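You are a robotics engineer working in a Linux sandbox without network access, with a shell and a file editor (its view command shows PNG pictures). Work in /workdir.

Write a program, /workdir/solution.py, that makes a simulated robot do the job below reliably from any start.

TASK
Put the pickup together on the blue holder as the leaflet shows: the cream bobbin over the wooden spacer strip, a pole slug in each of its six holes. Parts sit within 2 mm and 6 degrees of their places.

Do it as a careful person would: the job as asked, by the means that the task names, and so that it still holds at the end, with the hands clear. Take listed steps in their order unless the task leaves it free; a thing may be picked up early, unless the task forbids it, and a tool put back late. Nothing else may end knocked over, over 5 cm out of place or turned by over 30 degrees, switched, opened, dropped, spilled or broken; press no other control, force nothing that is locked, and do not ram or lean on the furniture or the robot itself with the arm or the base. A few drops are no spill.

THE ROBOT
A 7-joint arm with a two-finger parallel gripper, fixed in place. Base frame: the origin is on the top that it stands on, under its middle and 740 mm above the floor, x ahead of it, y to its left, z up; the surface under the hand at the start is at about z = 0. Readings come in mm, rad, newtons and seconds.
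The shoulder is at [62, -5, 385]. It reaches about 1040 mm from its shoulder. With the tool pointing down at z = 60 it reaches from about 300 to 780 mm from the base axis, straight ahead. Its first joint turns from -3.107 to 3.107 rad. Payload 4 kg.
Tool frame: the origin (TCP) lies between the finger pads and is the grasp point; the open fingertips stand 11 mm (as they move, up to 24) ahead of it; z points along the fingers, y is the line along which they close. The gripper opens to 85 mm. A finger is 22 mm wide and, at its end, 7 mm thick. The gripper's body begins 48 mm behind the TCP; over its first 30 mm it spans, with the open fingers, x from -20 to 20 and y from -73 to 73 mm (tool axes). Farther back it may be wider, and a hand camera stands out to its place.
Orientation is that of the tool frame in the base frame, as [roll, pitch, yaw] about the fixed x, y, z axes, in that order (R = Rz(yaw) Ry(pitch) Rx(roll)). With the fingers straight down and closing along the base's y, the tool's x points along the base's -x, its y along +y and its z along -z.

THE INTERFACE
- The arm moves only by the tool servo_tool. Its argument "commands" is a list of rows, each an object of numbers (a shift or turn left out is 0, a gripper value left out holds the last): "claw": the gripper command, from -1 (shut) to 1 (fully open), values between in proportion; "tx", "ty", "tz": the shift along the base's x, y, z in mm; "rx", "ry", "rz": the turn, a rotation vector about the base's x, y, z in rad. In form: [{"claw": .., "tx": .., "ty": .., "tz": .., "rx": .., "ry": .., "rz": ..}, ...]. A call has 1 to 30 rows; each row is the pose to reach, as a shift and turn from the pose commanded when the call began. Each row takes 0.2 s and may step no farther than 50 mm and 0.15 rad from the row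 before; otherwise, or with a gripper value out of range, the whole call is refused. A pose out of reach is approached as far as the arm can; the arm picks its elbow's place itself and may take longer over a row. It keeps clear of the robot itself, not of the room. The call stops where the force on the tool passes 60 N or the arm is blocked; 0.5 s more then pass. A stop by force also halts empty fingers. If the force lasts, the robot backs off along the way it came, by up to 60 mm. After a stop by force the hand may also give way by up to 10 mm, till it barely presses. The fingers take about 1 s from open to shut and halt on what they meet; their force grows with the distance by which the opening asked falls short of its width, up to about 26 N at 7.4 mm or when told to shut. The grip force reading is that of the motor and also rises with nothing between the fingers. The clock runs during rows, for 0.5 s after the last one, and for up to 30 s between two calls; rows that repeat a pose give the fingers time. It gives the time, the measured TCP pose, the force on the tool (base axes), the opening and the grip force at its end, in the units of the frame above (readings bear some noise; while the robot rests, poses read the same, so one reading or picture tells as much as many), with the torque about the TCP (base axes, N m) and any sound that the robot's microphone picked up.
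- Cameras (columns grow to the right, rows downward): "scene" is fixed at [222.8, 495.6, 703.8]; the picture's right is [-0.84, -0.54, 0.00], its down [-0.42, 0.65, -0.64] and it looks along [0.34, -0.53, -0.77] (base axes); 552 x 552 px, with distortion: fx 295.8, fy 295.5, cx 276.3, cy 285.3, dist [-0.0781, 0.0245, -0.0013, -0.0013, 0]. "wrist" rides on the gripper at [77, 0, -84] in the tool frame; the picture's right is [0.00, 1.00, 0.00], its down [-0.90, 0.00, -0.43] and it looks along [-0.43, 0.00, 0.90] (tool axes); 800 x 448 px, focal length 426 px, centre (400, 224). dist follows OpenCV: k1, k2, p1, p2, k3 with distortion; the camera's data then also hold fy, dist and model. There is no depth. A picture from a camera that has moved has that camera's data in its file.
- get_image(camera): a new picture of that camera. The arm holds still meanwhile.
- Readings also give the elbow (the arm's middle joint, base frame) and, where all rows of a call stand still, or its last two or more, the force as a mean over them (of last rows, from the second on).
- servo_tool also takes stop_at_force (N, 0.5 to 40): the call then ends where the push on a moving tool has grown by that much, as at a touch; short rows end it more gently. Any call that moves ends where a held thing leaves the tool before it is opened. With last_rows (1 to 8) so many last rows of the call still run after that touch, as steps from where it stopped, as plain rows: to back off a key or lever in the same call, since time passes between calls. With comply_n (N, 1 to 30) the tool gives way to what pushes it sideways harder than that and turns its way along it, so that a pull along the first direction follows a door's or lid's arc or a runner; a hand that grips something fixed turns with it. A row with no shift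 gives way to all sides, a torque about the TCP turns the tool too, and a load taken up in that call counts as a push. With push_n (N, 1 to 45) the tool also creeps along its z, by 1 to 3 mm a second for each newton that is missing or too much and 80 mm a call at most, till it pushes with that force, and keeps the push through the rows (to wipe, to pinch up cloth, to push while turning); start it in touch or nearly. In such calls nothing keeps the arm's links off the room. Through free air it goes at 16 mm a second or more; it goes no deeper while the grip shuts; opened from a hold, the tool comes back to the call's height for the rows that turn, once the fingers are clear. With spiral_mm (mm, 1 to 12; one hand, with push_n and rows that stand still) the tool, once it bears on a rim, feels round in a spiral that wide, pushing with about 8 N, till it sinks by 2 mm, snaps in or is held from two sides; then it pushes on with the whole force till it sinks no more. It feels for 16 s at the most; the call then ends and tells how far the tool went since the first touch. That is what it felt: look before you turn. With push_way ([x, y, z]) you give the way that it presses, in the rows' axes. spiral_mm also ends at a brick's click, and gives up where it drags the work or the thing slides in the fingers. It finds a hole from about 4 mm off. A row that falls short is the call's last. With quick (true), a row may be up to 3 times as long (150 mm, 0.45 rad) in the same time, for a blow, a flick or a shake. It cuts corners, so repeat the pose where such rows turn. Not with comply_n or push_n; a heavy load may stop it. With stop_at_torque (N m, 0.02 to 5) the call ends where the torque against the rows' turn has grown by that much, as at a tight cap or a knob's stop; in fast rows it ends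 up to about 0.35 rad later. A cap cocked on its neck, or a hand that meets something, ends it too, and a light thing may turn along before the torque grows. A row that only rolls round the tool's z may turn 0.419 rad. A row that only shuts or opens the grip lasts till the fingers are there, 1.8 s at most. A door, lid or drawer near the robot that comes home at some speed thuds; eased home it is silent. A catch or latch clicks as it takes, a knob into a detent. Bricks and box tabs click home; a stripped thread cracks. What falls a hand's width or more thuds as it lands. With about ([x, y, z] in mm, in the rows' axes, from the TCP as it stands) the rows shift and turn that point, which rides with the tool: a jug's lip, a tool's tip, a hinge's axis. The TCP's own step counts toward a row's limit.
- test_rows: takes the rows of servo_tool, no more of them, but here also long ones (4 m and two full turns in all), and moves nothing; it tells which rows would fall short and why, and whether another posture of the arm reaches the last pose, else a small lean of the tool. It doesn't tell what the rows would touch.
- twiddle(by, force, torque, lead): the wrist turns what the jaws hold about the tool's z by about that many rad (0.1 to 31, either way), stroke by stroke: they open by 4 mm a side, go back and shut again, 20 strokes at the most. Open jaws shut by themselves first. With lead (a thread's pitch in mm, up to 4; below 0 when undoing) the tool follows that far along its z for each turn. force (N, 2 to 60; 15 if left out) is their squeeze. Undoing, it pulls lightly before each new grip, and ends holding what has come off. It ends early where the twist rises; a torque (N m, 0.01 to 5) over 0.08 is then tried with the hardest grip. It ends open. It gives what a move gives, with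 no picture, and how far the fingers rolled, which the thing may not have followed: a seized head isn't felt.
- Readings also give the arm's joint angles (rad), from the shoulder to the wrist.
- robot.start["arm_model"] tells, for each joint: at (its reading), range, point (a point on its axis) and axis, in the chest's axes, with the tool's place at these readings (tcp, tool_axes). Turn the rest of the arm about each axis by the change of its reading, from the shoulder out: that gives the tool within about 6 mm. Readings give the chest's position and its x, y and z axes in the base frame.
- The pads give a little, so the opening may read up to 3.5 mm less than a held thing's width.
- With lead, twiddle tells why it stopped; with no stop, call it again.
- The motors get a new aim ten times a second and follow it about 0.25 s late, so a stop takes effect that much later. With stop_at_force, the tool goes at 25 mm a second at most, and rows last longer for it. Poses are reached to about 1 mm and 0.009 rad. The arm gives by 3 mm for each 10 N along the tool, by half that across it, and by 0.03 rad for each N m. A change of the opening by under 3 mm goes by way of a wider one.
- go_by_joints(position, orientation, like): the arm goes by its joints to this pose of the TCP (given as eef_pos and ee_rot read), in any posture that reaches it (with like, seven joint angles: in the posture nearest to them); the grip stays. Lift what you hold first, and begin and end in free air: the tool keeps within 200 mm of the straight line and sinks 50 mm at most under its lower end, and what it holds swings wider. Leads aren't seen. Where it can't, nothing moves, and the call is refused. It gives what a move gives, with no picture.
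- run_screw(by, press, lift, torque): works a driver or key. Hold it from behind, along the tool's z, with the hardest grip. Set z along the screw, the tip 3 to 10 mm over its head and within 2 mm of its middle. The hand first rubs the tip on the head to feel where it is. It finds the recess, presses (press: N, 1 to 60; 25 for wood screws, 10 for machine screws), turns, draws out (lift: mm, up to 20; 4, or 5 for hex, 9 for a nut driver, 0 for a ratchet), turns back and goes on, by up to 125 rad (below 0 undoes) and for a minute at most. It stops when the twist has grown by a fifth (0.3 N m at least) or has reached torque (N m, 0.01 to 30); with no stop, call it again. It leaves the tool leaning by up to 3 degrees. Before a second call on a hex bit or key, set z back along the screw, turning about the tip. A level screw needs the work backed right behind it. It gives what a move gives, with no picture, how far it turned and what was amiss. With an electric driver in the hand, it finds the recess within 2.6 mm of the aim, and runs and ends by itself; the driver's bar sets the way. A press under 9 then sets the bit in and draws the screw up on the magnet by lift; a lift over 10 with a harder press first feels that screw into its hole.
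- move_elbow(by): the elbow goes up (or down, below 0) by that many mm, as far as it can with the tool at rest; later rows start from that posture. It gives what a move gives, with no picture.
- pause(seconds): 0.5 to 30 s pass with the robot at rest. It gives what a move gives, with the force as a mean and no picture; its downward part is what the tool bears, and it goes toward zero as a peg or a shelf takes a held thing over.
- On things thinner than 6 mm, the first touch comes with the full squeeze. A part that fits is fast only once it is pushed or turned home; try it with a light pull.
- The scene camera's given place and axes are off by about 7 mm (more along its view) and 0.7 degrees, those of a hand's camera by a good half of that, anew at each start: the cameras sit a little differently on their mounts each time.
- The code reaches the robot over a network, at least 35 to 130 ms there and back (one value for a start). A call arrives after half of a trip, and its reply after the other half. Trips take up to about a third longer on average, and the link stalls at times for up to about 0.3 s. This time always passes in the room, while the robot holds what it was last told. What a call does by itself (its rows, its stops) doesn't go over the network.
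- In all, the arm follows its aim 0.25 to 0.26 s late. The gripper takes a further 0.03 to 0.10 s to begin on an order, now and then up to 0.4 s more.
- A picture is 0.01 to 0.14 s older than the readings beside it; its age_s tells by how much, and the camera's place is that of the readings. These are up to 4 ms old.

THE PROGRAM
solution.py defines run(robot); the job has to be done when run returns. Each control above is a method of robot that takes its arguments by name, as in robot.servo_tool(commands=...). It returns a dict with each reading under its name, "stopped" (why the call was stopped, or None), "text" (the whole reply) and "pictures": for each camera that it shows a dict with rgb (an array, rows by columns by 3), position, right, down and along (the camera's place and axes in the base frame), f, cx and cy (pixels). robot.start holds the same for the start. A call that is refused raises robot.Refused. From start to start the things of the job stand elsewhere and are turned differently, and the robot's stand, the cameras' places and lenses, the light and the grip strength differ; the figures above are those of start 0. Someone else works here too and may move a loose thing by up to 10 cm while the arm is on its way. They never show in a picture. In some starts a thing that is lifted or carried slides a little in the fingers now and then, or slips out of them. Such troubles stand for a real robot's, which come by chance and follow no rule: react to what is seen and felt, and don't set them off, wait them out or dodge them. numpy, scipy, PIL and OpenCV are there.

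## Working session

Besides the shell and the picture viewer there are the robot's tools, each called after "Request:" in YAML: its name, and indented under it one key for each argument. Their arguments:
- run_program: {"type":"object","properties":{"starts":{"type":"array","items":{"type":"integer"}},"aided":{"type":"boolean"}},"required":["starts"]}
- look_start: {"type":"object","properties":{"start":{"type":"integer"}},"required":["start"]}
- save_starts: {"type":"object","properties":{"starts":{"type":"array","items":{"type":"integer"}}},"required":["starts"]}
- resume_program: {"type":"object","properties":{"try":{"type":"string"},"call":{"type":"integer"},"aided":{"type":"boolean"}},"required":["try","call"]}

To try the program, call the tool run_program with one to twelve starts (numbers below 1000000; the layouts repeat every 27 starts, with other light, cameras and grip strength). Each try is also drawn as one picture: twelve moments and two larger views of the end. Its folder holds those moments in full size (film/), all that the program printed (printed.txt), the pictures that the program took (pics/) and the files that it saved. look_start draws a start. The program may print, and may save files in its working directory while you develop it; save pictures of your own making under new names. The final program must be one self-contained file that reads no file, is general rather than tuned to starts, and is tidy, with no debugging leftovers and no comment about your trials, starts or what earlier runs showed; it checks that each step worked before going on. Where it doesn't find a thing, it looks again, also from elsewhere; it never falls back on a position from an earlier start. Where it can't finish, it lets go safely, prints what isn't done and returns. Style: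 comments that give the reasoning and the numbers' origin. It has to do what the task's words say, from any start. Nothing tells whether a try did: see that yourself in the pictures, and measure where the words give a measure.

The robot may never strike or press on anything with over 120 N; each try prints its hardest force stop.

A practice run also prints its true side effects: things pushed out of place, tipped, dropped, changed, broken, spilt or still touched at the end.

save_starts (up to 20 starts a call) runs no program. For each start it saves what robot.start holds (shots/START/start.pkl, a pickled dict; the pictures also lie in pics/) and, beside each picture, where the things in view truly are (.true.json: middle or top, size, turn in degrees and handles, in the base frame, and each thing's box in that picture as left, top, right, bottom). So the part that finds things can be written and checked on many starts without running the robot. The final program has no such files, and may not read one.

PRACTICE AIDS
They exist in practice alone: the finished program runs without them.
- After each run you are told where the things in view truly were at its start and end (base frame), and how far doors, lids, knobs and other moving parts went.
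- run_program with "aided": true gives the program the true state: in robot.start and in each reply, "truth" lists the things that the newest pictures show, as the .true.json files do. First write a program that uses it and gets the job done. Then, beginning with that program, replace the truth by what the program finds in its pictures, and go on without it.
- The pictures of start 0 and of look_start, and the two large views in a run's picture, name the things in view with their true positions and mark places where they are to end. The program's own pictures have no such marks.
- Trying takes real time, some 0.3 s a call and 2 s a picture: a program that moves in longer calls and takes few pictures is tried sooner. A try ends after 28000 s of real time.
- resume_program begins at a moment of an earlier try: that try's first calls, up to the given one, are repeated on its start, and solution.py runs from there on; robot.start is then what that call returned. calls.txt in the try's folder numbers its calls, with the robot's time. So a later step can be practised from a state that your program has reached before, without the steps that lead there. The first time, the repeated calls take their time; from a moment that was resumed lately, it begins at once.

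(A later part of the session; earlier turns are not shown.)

View /workdir/pics/m.png

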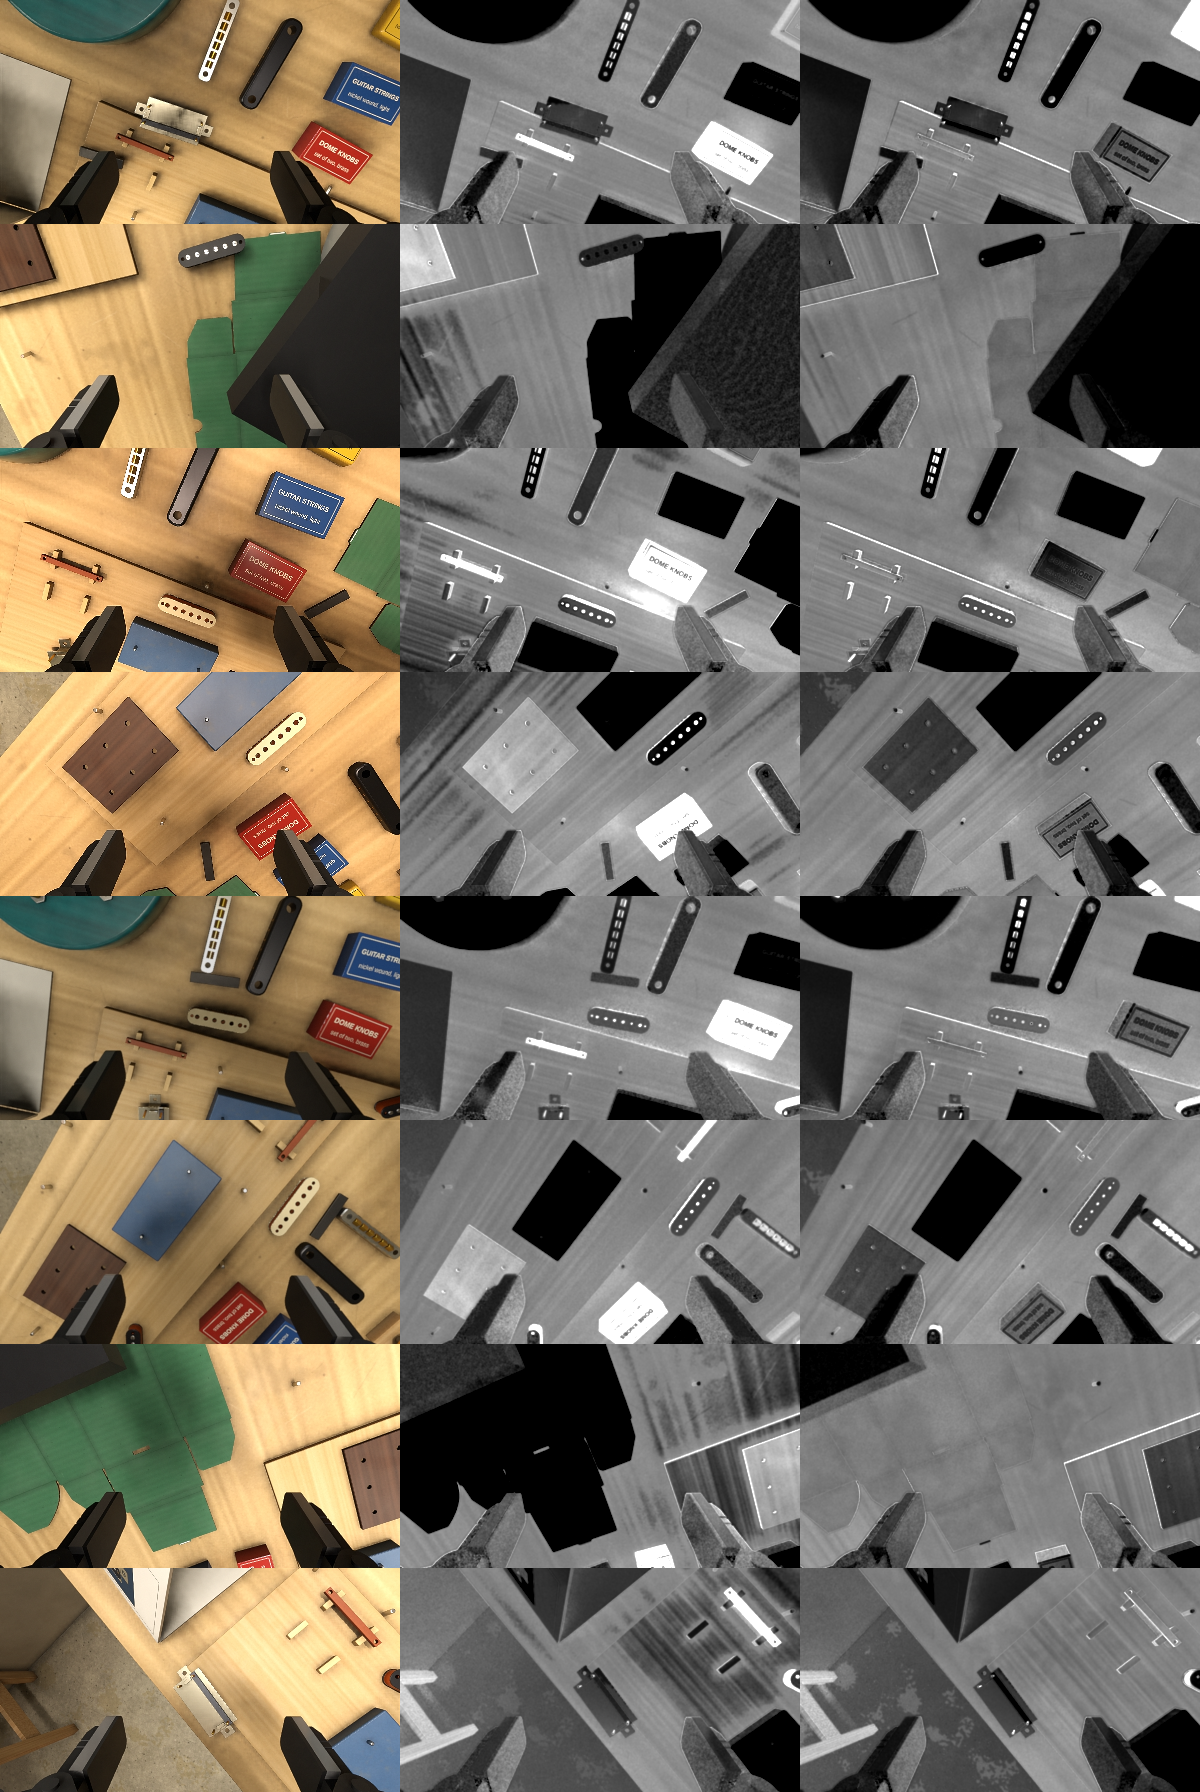

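```bash
cd /workdir; ls; wc -l src/*.py tools/*; cat src/a_geom.py src/b_shape.py src/c_view.py
```

```text
__pycache__
pics
runs
shots
solution.py
src
start0
tools
   83 src/a_geom.py
  132 src/b_shape.py
  111 src/c_view.py
   53 src/d_fit.py
  163 src/e_hand.py
   79 src/f_parts.py
  147 src/g_bench.py
  123 src/h_holder.py
   45 tools/dataset_run.py
   28 tools/devlib.py
   33 tools/ds.py
   20 tools/geo0.py
   88 tools/geo1.py
    3 tools/lib.py
    3 tools/mk.sh
   13 tools/montage.py
   60 tools/phys1.py
   24 tools/spy.py
   29 tools/survey_run.py
 1237 total
from functools import cached_property

import cv2
import numpy as np
from scipy import ndimage
from scipy.spatial.transform import Rotation

UP = np.array([0.0, 0.0, 1.0])


# ---------------------------------------------------------------------------------------------
# Poses are 4 x 4 matrices in mm.
# ---------------------------------------------------------------------------------------------

def pose(place=(0, 0, 0), turn=None):
    T = np.eye(4)
    T[:3, 3] = place
    if turn is not None:
        T[:3, :3] = turn
    return T


def rot(vector):
    return Rotation.from_rotvec(np.asarray(vector, float)).as_matrix()


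def rotvec(R):
    return Rotation.from_matrix(R[:3, :3]).as_rotvec()


def rot_x(angle):
    return rot([angle, 0, 0])


def rot_y(angle):
    return rot([0, angle, 0])


def rot_z(angle):
    return rot([0, 0, angle])


def inv(T):
    return pose(-T[:3, :3].T @ T[:3, 3], T[:3, :3].T)


def apply(T, points):
    return np.asarray(points, float) @ T[:3, :3].T + T[:3, 3]


def nudge(T, step):
    """T shifted by step[:3] and turned by step[3:], both in its own axes."""
    return T @ pose(step[:3], rot(step[3:]))


def offset(A, B):
    """The step for which nudge(A, step) is B."""
    D = inv(A) @ B
    return np.r_[D[:3, 3], rotvec(D)]


def unit(v):
    v = np.asarray(v, float)
    return v / (np.linalg.norm(v, axis=-1, keepdims=True) + 1e-12)


def wrap(angle):
    return (angle + np.pi) % (2 * np.pi) - np.pi


def swing(a, b):
    """The least turn that takes the direction a to the direction b."""
    axis = np.cross(a, b)
    return rot(unit(axis) * np.arctan2(np.linalg.norm(axis), np.dot(a, b)))


def heading(T):
    return np.arctan2(T[1, 0], T[0, 0])


def lean(T):
    """Angle between a thing's own z and the vertical."""
    return np.arccos(np.clip(T[2, 2], -1, 1))


# ---------------------------------------------------------------------------------------------
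# Shapes: wire models whose edges are matched with the edges in the pictures.
# ---------------------------------------------------------------------------------------------

class Shape:
    """A thing made of upright prisms. It knows its edges and what its solids hide."""

    PLANES = 14  # every solid is kept as this many half spaces, so that all are tested at once

    def __init__(self, spacing=2.0):
        self.spacing = spacing
        self.edges = np.zeros((0, 14))  # point, tangent, both faces' normals, weight, wall height
        self.rounds = []                # upright round walls, whose outline depends on the view
        self.solids = np.zeros((0, self.PLANES, 4))
        self.corners = np.zeros((0, 3))

    def _edge(self, points, tangents, normal_a, normal_b, weight, height):
        columns = np.broadcast_arrays(points, tangents, normal_a, normal_b)
        rows = np.c_[np.hstack(columns), np.tile([weight, height], (len(points), 1))]
        self.edges = np.vstack([self.edges, rows])

    def _line(self, a, b, normal_a, normal_b, weight, height):
        a, b = np.asarray(a, float), np.asarray(b, float)
        count = int(np.linalg.norm(b - a) / self.spacing + 0.73)
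        if count and weight:
            share = (np.arange(count)[:, None] + 0.5) / count
            self._edge(a + share * (b - a), unit(b - a), np.asarray(normal_a, float),
                       np.asarray(normal_b, float), weight, height)

    def _arc(self, x, y, z, radius, start, span, face, weight, height):
        count = max(10, int(radius * span / self.spacing + 0.73))
        angle = start + span * (np.arange(count) + 0.5) / count
        out = np.c_[np.cos(angle), np.sin(angle), 0 * angle]
        if weight:
            self._edge([x, y, z] + radius * out, np.cross(UP, out), face * UP,
                       out if height else face * UP, weight, height)

    def _solid(self, outline, z0, z1):
        """outline: the corners of a convex polygon, anticlockwise."""
        outline = np.asarray(outline, float)
        normals = unit((np.roll(outline, -1, 0) - outline) @ [[0, -1], [1, 0]])
        planes = np.c_[normals, np.zeros(len(normals)), (normals * outline).sum(1)]
        planes = np.vstack([planes, [0, 0, -1, -z0]] + [[0, 0, 1, z1]] * self.PLANES)
        self.solids = np.concatenate([self.solids, planes[None, :self.PLANES]])
        for z in (z0, z1):
            self.corners = np.vstack([self.corners, np.c_[outline, np.full(len(outline), z)]])

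    def box(self, xs, ys, zs, top=1.0, foot=1.0):
        (x0, x1), (y0, y1), (z0, z1) = sorted(xs), sorted(ys), zs
        outline = [(x0, y0), (x1, y0), (x1, y1), (x0, y1)]
        walls = [(0, -1, 0), (1, 0, 0), (0, 1, 0), (-1, 0, 0)]
        for k in range(4):
            a, b = outline[k], outline[(k + 1) % 4]
            self._line((*a, z1), (*b, z1), UP, walls[k], top, z1 - z0)
            self._line((*a, z0), (*b, z0), -UP, walls[k], foot, z1 - z0)
            self._line((*a, z0), (*a, z1), walls[k - 1], walls[k], foot, z1 - z0)
        self._solid(outline, z0, z1)
        return self

    def stadium(self, half, radius, zs, top=1.0, foot=1.0, wall=0.0):
        """A bar with half round ends, whose middles lie at x = +-half."""
        for z, face, weight in ((zs[1], 1, top), (zs[0], -1, foot)):
            for s in (1, -1):
                self._line((-half, s * radius, z), (half, s * radius, z), face * UP, (0, s, 0),
                           weight, zs[1] - zs[0])
                self._arc(s * half, 0, z, radius, -s * np.pi / 2, np.pi, face, weight,
                          zs[1] - zs[0])
        if wall:
            self.rounds += [(s * half, 0, radius, *zs, s, wall) for s in (1, -1)]
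        angle = np.linspace(-np.pi / 2, np.pi / 2, 6)
        end = np.c_[half + radius * np.cos(angle), radius * np.sin(angle)]
        self._solid(np.vstack([end, -end]), *zs)
        return self

    def peg(self, x, y, radius, zs, wall=1.0):
        self.rounds.append((x, y, radius, *zs, 0, wall))
        angle = np.arange(8) * np.pi / 4
        self._solid(np.c_[x + radius * np.cos(angle), y + radius * np.sin(angle)], *zs)
        return self

    def ring(self, x, y, z, radius, face=1, weight=1.0, height=0.0):
        """A circle on a face that looks up (1) or down (-1): a hole's rim, or a peg's so high."""
        self._arc(x, y, z, radius, 0, 2 * np.pi, face, weight, height)
        return self

    def outline(self, eye, blur):
        """Points, tangents and weights of the edges that an eye (given in own axes) sees.

        An edge inside the outline is left out where its wall looks narrower than the blur (mm):
        the search would take the wall's other edge for it.
        """
        points, tangents, normal_a, normal_b, weight, height = np.split(
            self.edges, [3, 6, 9, 12, 13], axis=1)
        to_eye = unit(eye - points)
        facing = np.c_[(normal_a * to_eye).sum(1), (normal_b * to_eye).sum(1)]
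        inner = (facing.min(1) > 0) & (height[:, 0] > 0)
        seen = (facing.max(1) > 0) & ~(inner & (height[:, 0] * facing[:, 1] < blur))
        rows = [np.c_[points, tangents, weight][seen]]
        for x, y, radius, z0, z1, end, weight in self.rounds:
            far = np.hypot(eye[0] - x, eye[1] - y)
            if far < 1.5 * radius:
                continue
            count = max(2, int((z1 - z0) / min(self.spacing, 1.5) + 0.73))
            z = z0 + (z1 - z0) * (np.arange(count) + 0.5) / count
            for s in (1, -1):
                angle = np.arctan2(eye[1] - y, eye[0] - x) + s * np.arccos(radius / far)
                if end * np.cos(angle) >= 0:
                    row = np.tile([x + radius * np.cos(angle), y + radius * np.sin(angle), 0,
                                   0, 0, 1, weight], (count, 1))
                    row[:, 2] = z
                    rows.append(row)
        rows = np.vstack(rows)
        rows = rows[~self.hides(rows[:, :3], eye)]
        return rows[:, :3], rows[:, 3:6], rows[:, 6]

    def hides(self, points, eye, grow=-0.1):
        """Whether a solid, grown by so much, lies between each point and the eye (own axes)."""
        normals, limits = self.solids[..., :3], self.solids[..., 3] + grow
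        room = limits - np.tensordot(points, normals, (1, 2))
        rate = room - (limits - normals @ eye)
        with np.errstate(divide="ignore", invalid="ignore"):
            at = room / rate
        enters = np.where(rate < 0, at, 0).max(2).clip(0)
        leaves = np.where(rate > 0, at, np.where((rate == 0) & (room < 0), -1, 1)).min(2)
        return (enters < leaves.clip(None, 1)).any(1)

    def distance(self, points):
        """About how far the points (own axes) lie outside the solids; below 0 inside."""
        beyond = np.tensordot(points, self.solids[..., :3], (1, 2)) - self.solids[..., 3]
        return beyond.max(2).min(1)


# ---------------------------------------------------------------------------------------------
# Pictures of the hand camera, and the fit of a shape's pose to their edges.
# ---------------------------------------------------------------------------------------------

class View:
    """A picture of the hand camera. Its place is the given one times the mount's error."""

    def __init__(self, picture, hand):
        self.rgb = np.ascontiguousarray(picture["rgb"], np.uint8)
        axes = np.array([picture["right"], picture["down"], picture["along"]], float).T
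        self.given = pose(picture["position"], Rotation.from_matrix(axes).as_matrix())
        self.f = picture["f"]
        self.centre = np.array([picture["cx"], picture["cy"]], float) - 0.5
        self.size = np.array(self.rgb.shape[1::-1])
        self.hand = hand
        self.width = hand.width
        self.fingers = gripper_shape(hand.width)

    @cached_property
    def image(self):
        return cv2.GaussianBlur(self.rgb.astype(np.float32) / 255, (0, 0), 0.6)

    @property
    def tool(self):
        """The tool's pose; steadier than the pose among the readings."""
        return self.given @ inv(CAMERA)

    @property
    def camera(self):
        return self.given @ self.hand.mount_error

    def project(self, points):
        """Pixels and depths of points of the base frame."""
        local = apply(inv(self.camera), points)
        depth = np.maximum(local[..., 2], 1e-3)
        return self.centre + self.f * local[..., :2] / depth[..., None], depth

    def inside(self, pixels, margin=2):
        return ((pixels > margin) & (pixels < self.size - 1 - margin)).all(-1)

    def rays(self, pixels):
        local = np.c_[(np.atleast_2d(pixels) - self.centre) / self.f,
                      np.ones(len(np.atleast_2d(pixels)))]
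        return unit(local @ self.camera[:3, :3].T)


def sample(image, pixels):
    """Bilinear values of an image at pixels of any array shape."""
    flat = pixels.reshape(-1, 2).astype(np.float32)
    count = len(flat)
    flat = np.vstack([flat, np.zeros((-count % 1024, 2), np.float32)]).reshape(-1, 1024, 2)
    if not count:
        return np.zeros(pixels.shape[:-1] + image.shape[2:], image.dtype)
    values = cv2.remap(image, flat, None, cv2.INTER_LINEAR, borderMode=cv2.BORDER_REPLICATE)
    return values.reshape(-1, *image.shape[2:])[:count].reshape(pixels.shape[:-1] + image.shape[2:])


def edges_in_view(view, shape, T, others=(), reach=1.5):
    """The shape's visible edge points: own and camera coordinates, pixels, normals, weights."""
    camera = view.camera
    to_camera = inv(camera) @ T
    points, tangents, weights = shape.outline(inv(to_camera)[:3, 3],
                                              (reach + 3) * abs(to_camera[2, 3]) / view.f)
    local = apply(to_camera, points)
    depth = np.maximum(local[:, 2:], 1.0)
    pixels = view.centre + view.f * local[:, :2] / depth
    along = tangents @ to_camera[:3, :3].T
    along = along[:, :2] - local[:, :2] / depth * along[:, 2:]
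    # An edge that points at the camera is only a dot.
    keep = view.inside(pixels, 3) & (local[:, 2] > 30) & (np.linalg.norm(along, axis=1) > 0.2)
    for other, place in (*others, (view.fingers, view.tool)):
        keep[keep] = ~other.hides(apply(inv(place) @ T, points[keep]),
                                  apply(inv(place), camera[:3, 3]))
    normals = unit(along) @ [[0, 1], [-1, 0]]
    return points[keep], local[keep], pixels[keep], normals[keep], weights[keep]


def find_edges(view, pixels, normals, reach):
    """Looks along each normal for the colour step that is strong and near.

    Gives its distance in pixels and a weight from 0 (none) to 1 (a clear step).
    """
    steps = np.arange(-np.ceil(reach) - 1.5, np.ceil(reach) + 1.51, 0.5)
    line = pixels[:, None] + steps[:, None] * normals[:, None]
    aside = 0.8 * (normals @ [[0, 1], [-1, 0]])[:, None]
    colours = sum(sample(view.image, line + k * aside) for k in (-1, 0, 1)) / 3
    slope = np.linalg.norm(colours[:, 2:] - colours[:, :-2], axis=2)
    left, middle, right = slope[:, :-2], slope[:, 1:-1], slope[:, 2:]
    # Steps count in proportion to the light there; wood grain stays under about 0.04 a pixel.
    contrast = middle / (colours[:, 2:-2].mean(2) + 0.2)
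    clear = contrast ** 2 / (contrast ** 2 + 0.1 ** 2)
    merit = np.sqrt(clear * np.minimum(contrast, 0.5)) * np.exp(-(steps[2:-2] / reach) ** 2)
    merit[(middle < left) | (middle <= right)] = 0
    row, best = np.arange(len(pixels)), merit.argmax(1)
    left, middle, right = left[row, best], middle[row, best], right[row, best]
    fine = 0.25 * (right - left) / np.maximum(2 * middle - left - right, 1e-6)
    found = merit[row, best] > 0
    return np.where(found, steps[2:-2][best] + fine, 0), clear[row, best] * found


def edge_terms(view, shape, T, reach, others=()):
    """Misses (pixels), weights and their derivatives by a nudge of the thing and of the mount."""
    points, local, pixels, normals, weights = edges_in_view(view, shape, T, others, reach)
    miss, clear = find_edges(view, pixels, normals, reach)
    by_local = np.c_[normals, -(normals * local[:, :2]).sum(1) / local[:, 2]]
    by_local *= view.f / local[:, 2:]
    by_own = by_local @ (inv(view.camera) @ T)[:3, :3]
    return (miss, weights, clear, np.c_[by_own, np.cross(points, by_own)],
            -np.c_[by_local, np.cross(local, by_local)])
```

```bash
cd /workdir; cat src/d_fit.py src/e_hand.py src/f_parts.py
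```

```text
def fit(shape, T, views, reaches=(6, 4, 3, 2, 1.5, 1.5), others=(), prior=None, spread=None):
    """Moves the pose T till the shape's edges lie on those of the pictures.

    reaches: how far (pixels) edges are looked for, round by round. prior and spread: a pose
    that is expected, and how far (mm and rad, own axes) the thing may be from it.
    """
    prior = T if prior is None else prior
    # Misses of neighbouring edge points go together, so that each counts as 1 pixel of error.
    pull = np.diag(1 / np.square(np.r_[10, 10, 10, 0.5, 0.5, 0.5] if spread is None else spread))
    for reach in reaches:
        normal, right = pull.copy(), pull @ offset(T, prior)
        for view in views:
            miss, weights, clear, by_thing, _ = edge_terms(view, shape, T, reach, others)
            weights = weights * clear / (1 + (miss / (0.35 * reach)) ** 2)
            normal += by_thing.T @ (by_thing * weights[:, None])
            right += by_thing.T @ (weights * miss)
        T = nudge(T, np.linalg.solve(normal, right))
    return T


def match(shape, T, views, others=(), least=12):
    """The share of the shape's edges, 0 to 1, that the pictures show where they should be."""
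    found = total = 0.0
    for view in views:
        _, _, pixels, normals, weights = edges_in_view(view, shape, T, others)
        miss, clear = find_edges(view, pixels, normals, 1.5)
        found += (weights * clear * np.exp(-(miss / 1.0) ** 2)).sum()
        total += weights.sum()
    return found / max(total, least)


def calibrate(hand, shape, T, views, reaches, spread):
    """Fits the camera's mount error together with the pose of a thing that stands still.

    The pictures have to come from several sides, since only a turn of the hand tells the two
    apart. The mount is off by about 4 mm and 0.007 rad.
    """
    prior = T
    pull = np.diag(1 / np.square(np.r_[spread, 4, 4, 4, 0.007, 0.007, 0.007]))
    for reach in reaches:
        normal = pull.copy()
        right = pull @ np.r_[offset(T, prior), offset(hand.mount_error, np.eye(4))]
        for view in views:
            miss, weights, clear, by_thing, by_mount = edge_terms(view, shape, T, reach)
            weights = weights * clear / (1 + (miss / (0.35 * reach)) ** 2)
            both = np.c_[by_thing, by_mount]
            normal += both.T @ (both * weights[:, None])
            right += both.T @ (weights * miss)
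        step = np.linalg.solve(normal, right)
        T, hand.mount_error = nudge(T, step[:6]), nudge(hand.mount_error, step[6:])
    return T


# ---------------------------------------------------------------------------------------------
# The arm and its hand.
# ---------------------------------------------------------------------------------------------

# The hand camera's nominal place in the tool frame, as the pictures' data give it.
CAMERA = pose([76.85, 0, -85.3], rot_y(np.radians(-25.5)) @ rot_z(np.pi / 2))
# From arm_model: shoulder, lengths of upper arm and forearm, wrist joint to TCP.
SHOULDER = np.array([60.0, 0.0, 385.0])
UPPER_ARM, FOREARM, WRIST = 421.0, 314.0, 309.5
POINT_DOWN = np.diag([-1.0, 1.0, -1.0])
OPEN = 85.0


def tip_ahead(width):
    """How far the fingertips stand ahead of the TCP at an opening (felt on a flat top)."""
    return float(np.interp(width, [0, 8, 21, 32, 42, 53, 64, 75, 85],
                           [24.2, 24.4, 24.2, 23.6, 22.5, 20.7, 18.1, 14.8, 11.0]))


def gripper_shape(width):
    """Pads, fingers and links in the tool frame, outlined from the hand camera's pictures."""
    shape, tip, inner = Shape(), tip_ahead(width), width / 2
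    for s in (1, -1):
        shape.box((-11.3, 11.3), (s * (inner - 0.4), s * (inner + 7.5)), (tip - 38, tip + 0.4))
        shape.box((-11, 11), (s * (inner + 7), s * (inner + 14)), (tip - 20, tip - 6), 0, 0)
        shape.box((-13, 13), (s * (inner + 2), s * (inner + 20)), (tip - 48, tip - 18), 0, 0)
        shape.box((-20, 20), (s * (inner + 1), s * 75), (tip - 75, tip - 40), 0, 0)
    return shape


def tool_turn(yaw, tilt=(0.0, 0.0)):
    """The tool turned by yaw about the vertical, then tilted by a level rotation vector."""
    return rot([*tilt, 0]) @ rot_z(yaw) @ POINT_DOWN


def yaw_and_tilt(T):
    tilt = swing(-UP, T[:3, 2])
    return heading(tilt.T @ T[:3, :3] @ POINT_DOWN), rotvec(tilt)[:2]


def wrist_of(T):
    return T[:3, 3] - WRIST * T[:3, 2] - SHOULDER


def bearing(T):
    """The direction from the shoulder to the wrist, seen from above."""
    wrist = wrist_of(T)
    return np.arctan2(wrist[1], wrist[0])


def spin_of(T):
    """About the last joint's angle: 0 with the camera away from the robot, +-pi toward it."""
    return wrap(yaw_and_tilt(T)[0] - bearing(T) + np.pi)


def reachable(T, spare=12.0):
    """Whether the arm gets there with so many mm of its length to spare."""
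    wrist = wrist_of(T)
    far = np.linalg.norm(wrist)
    if not 250 + spare < far < UPPER_ARM + FOREARM - spare:
        return False
    bend = np.arccos((far ** 2 + FOREARM ** 2 - UPPER_ARM ** 2) / (2 * far * FOREARM))
    forearm = rot(unit(np.cross(UP, wrist)) * bend) @ wrist / far
    return forearm @ T[:3, 2] > np.cos(1.95)   # the sixth joint ends at 2.04 rad


def way(A, B, pace=40.0, laps=0):
    """Poses from A to B, one for each row, eased in and out; laps are full turns on top."""
    (yaw, tilt_a), (_, tilt_b) = yaw_and_tilt(A), yaw_and_tilt(B)
    turn = wrap(spin_of(B) - spin_of(A)) + wrap(bearing(B) - bearing(A)) + 2 * np.pi * laps
    shift = B[:3, 3] - A[:3, 3]
    # A row may turn by 0.15 rad; easing makes the middle rows a fifth longer.
    angle = np.hypot(turn, np.linalg.norm(tilt_b - tilt_a))
    count = int(np.ceil(max(np.linalg.norm(shift) / pace, angle / 0.115, 1e-6)))
    share = np.arange(1, count + 1) / count
    share -= 0.2 * np.sin(2 * np.pi * share) / (2 * np.pi)
    return [pose(A[:3, 3] + s * shift, tool_turn(yaw + s * turn, tilt_a + s * (tilt_b - tilt_a)))
            for s in share]


def shifted(T, shift):
    return pose(T[:3, 3] + shift, T[:3, :3])


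class Hand:
    """Moves the tool to poses of the base frame and keeps the newest readings."""

    def __init__(self, robot):
        self.robot = robot
        self.mount_error = np.eye(4)
        self.read(robot.start)

    def read(self, reply):
        self.pose = pose(reply["eef_pos"], Rotation.from_euler("xyz", reply["ee_rot"]).as_matrix())
        self.joints = np.array(reply["joint angles"], float)
        self.width = reply["width"]
        self.stopped = reply["stopped"]
        self.reply = reply

    def look(self):
        view = View(self.robot.get_image(camera="wrist")["pictures"]["wrist"], self)
        self.pose = view.tool
        return view

    def spin_at(self, T):
        """About the last joint's angle at T, if it turns the short way from here."""
        return self.joints[6] + wrap(spin_of(T) - spin_of(self.pose))

    def rows(self, poses):
        steps = [np.r_[T[:3, 3] - self.pose[:3, 3], rotvec(T[:3, :3] @ self.pose[:3, :3].T)]
                 for T in poses]
        return [dict(zip(("tx", "ty", "tz", "rx", "ry", "rz"), map(float, step)))
                for step in steps]

    def can_go(self, *poses):
        return "would fall short" not in self.robot.test_rows(commands=self.rows(poses))

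    def follow(self, poses):
        """Through free air along the poses. Tells whether the tool got to the last one."""
        # Rows are turns from the call's start, so that one call has to stay under half a turn.
        for part in np.array_split(np.arange(len(poses)), -(-len(poses) // 21)):
            ahead = way(self.pose, poses[part[0]])[:8] + [poses[k] for k in part[1:]]
            self.read(self.robot.servo_tool(commands=self.rows(ahead)))
            miss = offset(self.pose, ahead[-1])
            if self.stopped or np.linalg.norm(miss[:3]) > 5 or np.linalg.norm(miss[3:]) > 0.03:
                return False
        return True

    def go(self, T, pace=40.0):
        return self.follow(way(self.pose, T, pace))

    def feel(self, shift, step=1.0, force=2.5):
        """Moves by a shift in short rows till the tool touches something; tells whether it did.

        A plain call lands with a fresh error of about 0.5 mm, a complying one with half that.
        """
        count = max(1, int(round(np.linalg.norm(shift) / step)))
        for part in np.array_split(np.arange(count), -(-count // 30)):
            poses = [shifted(self.pose, np.multiply(shift, (k + 1) / count))
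                     for k in range(len(part))]
            self.read(self.robot.servo_tool(commands=self.rows(poses), stop_at_force=force,
                                            comply_n=15))
            if self.stopped:
                return True
        return False

    def grip(self, width):
        claw = float(np.clip(width / (OPEN / 2) - 1, -1, 1))
        self.read(self.robot.servo_tool(commands=[{"claw": claw}]))

    def untwist(self):
        """Takes the arm by its joints to a posture like the one it began in; the tool stays."""
        like = np.array(self.robot.start["joint angles"], float)
        like[0] += bearing(self.pose) - np.arctan2(*self.robot.start["eef_pos"][1::-1])
        like[6] = spin_of(self.pose)
        try:
            self.read(self.robot.go_by_joints(
                position=self.pose[:3, 3].tolist(), like=like.tolist(),
                orientation=Rotation.from_matrix(self.pose[:3, :3]).as_euler("xyz").tolist()))
        except self.robot.Refused:
            pass


# ---------------------------------------------------------------------------------------------
# The parts. All sizes were measured with the hand camera, by fitting these models to close
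# pictures from several sides. Each part's origin is the middle of its underside, x its long way.
# ---------------------------------------------------------------------------------------------

BOARD_TOP = 8.7
HOLDER_TOP = 16.0
PIN_X, PIN_Y = 31.0, 9.6                  # the baseplate's four brass pins
PLATE_TOP = 10.0
HOLE_XS = 10.0 * (np.arange(6) - 2.5)     # a bobbin's poles
SLUG_RADIUS, SLUG_LENGTH = 2.4, 14.0


def holder_shape():
    # Its edges are bevelled, so that they show 0.3 mm inside the 112 x 60 mm block.
    shape = Shape(3.0).box((-55.7, 55.7), (-29.7, 29.7), (0, HOLDER_TOP), foot=0.5)
    for s in (1, -1):
        shape.peg(s * 41, 0, 1.9, (HOLDER_TOP, HOLDER_TOP + 5))
    return shape


def board_shape():
    """What is fixed round the holder, in its frame: board, brown rack and four wooden rests."""
    shape = Shape(6.0).box((-210, 210), (-90, 90), (-BOARD_TOP, 0), 0.3, 0)
    shape.box((85, 195), (-73, 3), (0, 4))
    for x in (-163, -117):
        for y in (64, 22):
            shape.box((x - 3, x + 3), (y - 11, y + 11), (0, 8), 0.3, 0)
    return shape


def baseplate_shape():
    """The dark keeper bar lies on its -y side."""
    shape = Shape().box((-35.1, 35.1), (-18.9, 18.9), (PLATE_TOP - 1.5, PLATE_TOP))
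    shape.box((-34.9, 34.9), (-12.7, -6.6), (PLATE_TOP, PLATE_TOP + 3.9))
    for s in (1, -1):
        shape.box((s * 35, s * 47.4), (-6.9, 6.9), (0, 1.9))
        shape.box((s * 33.5, s * 35), (-6.9, 6.9), (0, PLATE_TOP - 1.5), 0, 0)
        shape.ring(s * 41, 0, 1.9, 2.6)
        shape.box((s * 29, s * 32.5), (-4.9, 4.9), (PLATE_TOP, PLATE_TOP + 3), 0.6, 0.2)
        shape.peg(s * PIN_X, PIN_Y, 1.3, (PLATE_TOP, 21))
        shape.peg(s * PIN_X, -PIN_Y, 1.3, (PLATE_TOP + 3.9, 21))
    return shape


def spacer_shape():
    shape = Shape().box((-35, 35), (-3.1, 3.1), (0, 4))
    for s in (1, -1):
        shape.ring(s * PIN_X, 0, 4, 1.87).ring(s * PIN_X, 0, 0, 1.87, -1)
    return shape


def magnet_shape():
    return Shape().box((-27.95, 27.95), (-6, 6), (0, 3.9))


def bobbin_shape(screws):
    shape = Shape().stadium(26.65, 9.25, (11, 12)).stadium(26.65, 9.25, (0, 1), 0.5, 0.5)
    shape.stadium(26.65, 8.6, (1, 11), 0, 0, wall=1)
    for z, face in ((12, 1), (0, -1)):
        for x in (PIN_X, -PIN_X):
            shape.ring(x, 0, z, 1.75, face, 0.4 if screws else 1)
        for x in HOLE_XS:
            if not screws:
                shape.ring(x, 0, z, 2.6, face)
            elif face > 0:
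                shape.ring(x, 0, 13.4, 2.6).peg(x, 0, 2.4, (12, 13.3), wall=0)
    return shape


def slug_shape():
    shape = Shape(1.2).peg(0, 0, SLUG_RADIUS, (0.3, SLUG_LENGTH - 0.4))
    shape.ring(0, 0, SLUG_LENGTH - 0.3, 2.3, 1, height=SLUG_LENGTH)
    return shape.ring(0, 0, 0.3, 2.3, -1, height=SLUG_LENGTH)


HOLDER, BOARD = holder_shape(), board_shape()
```

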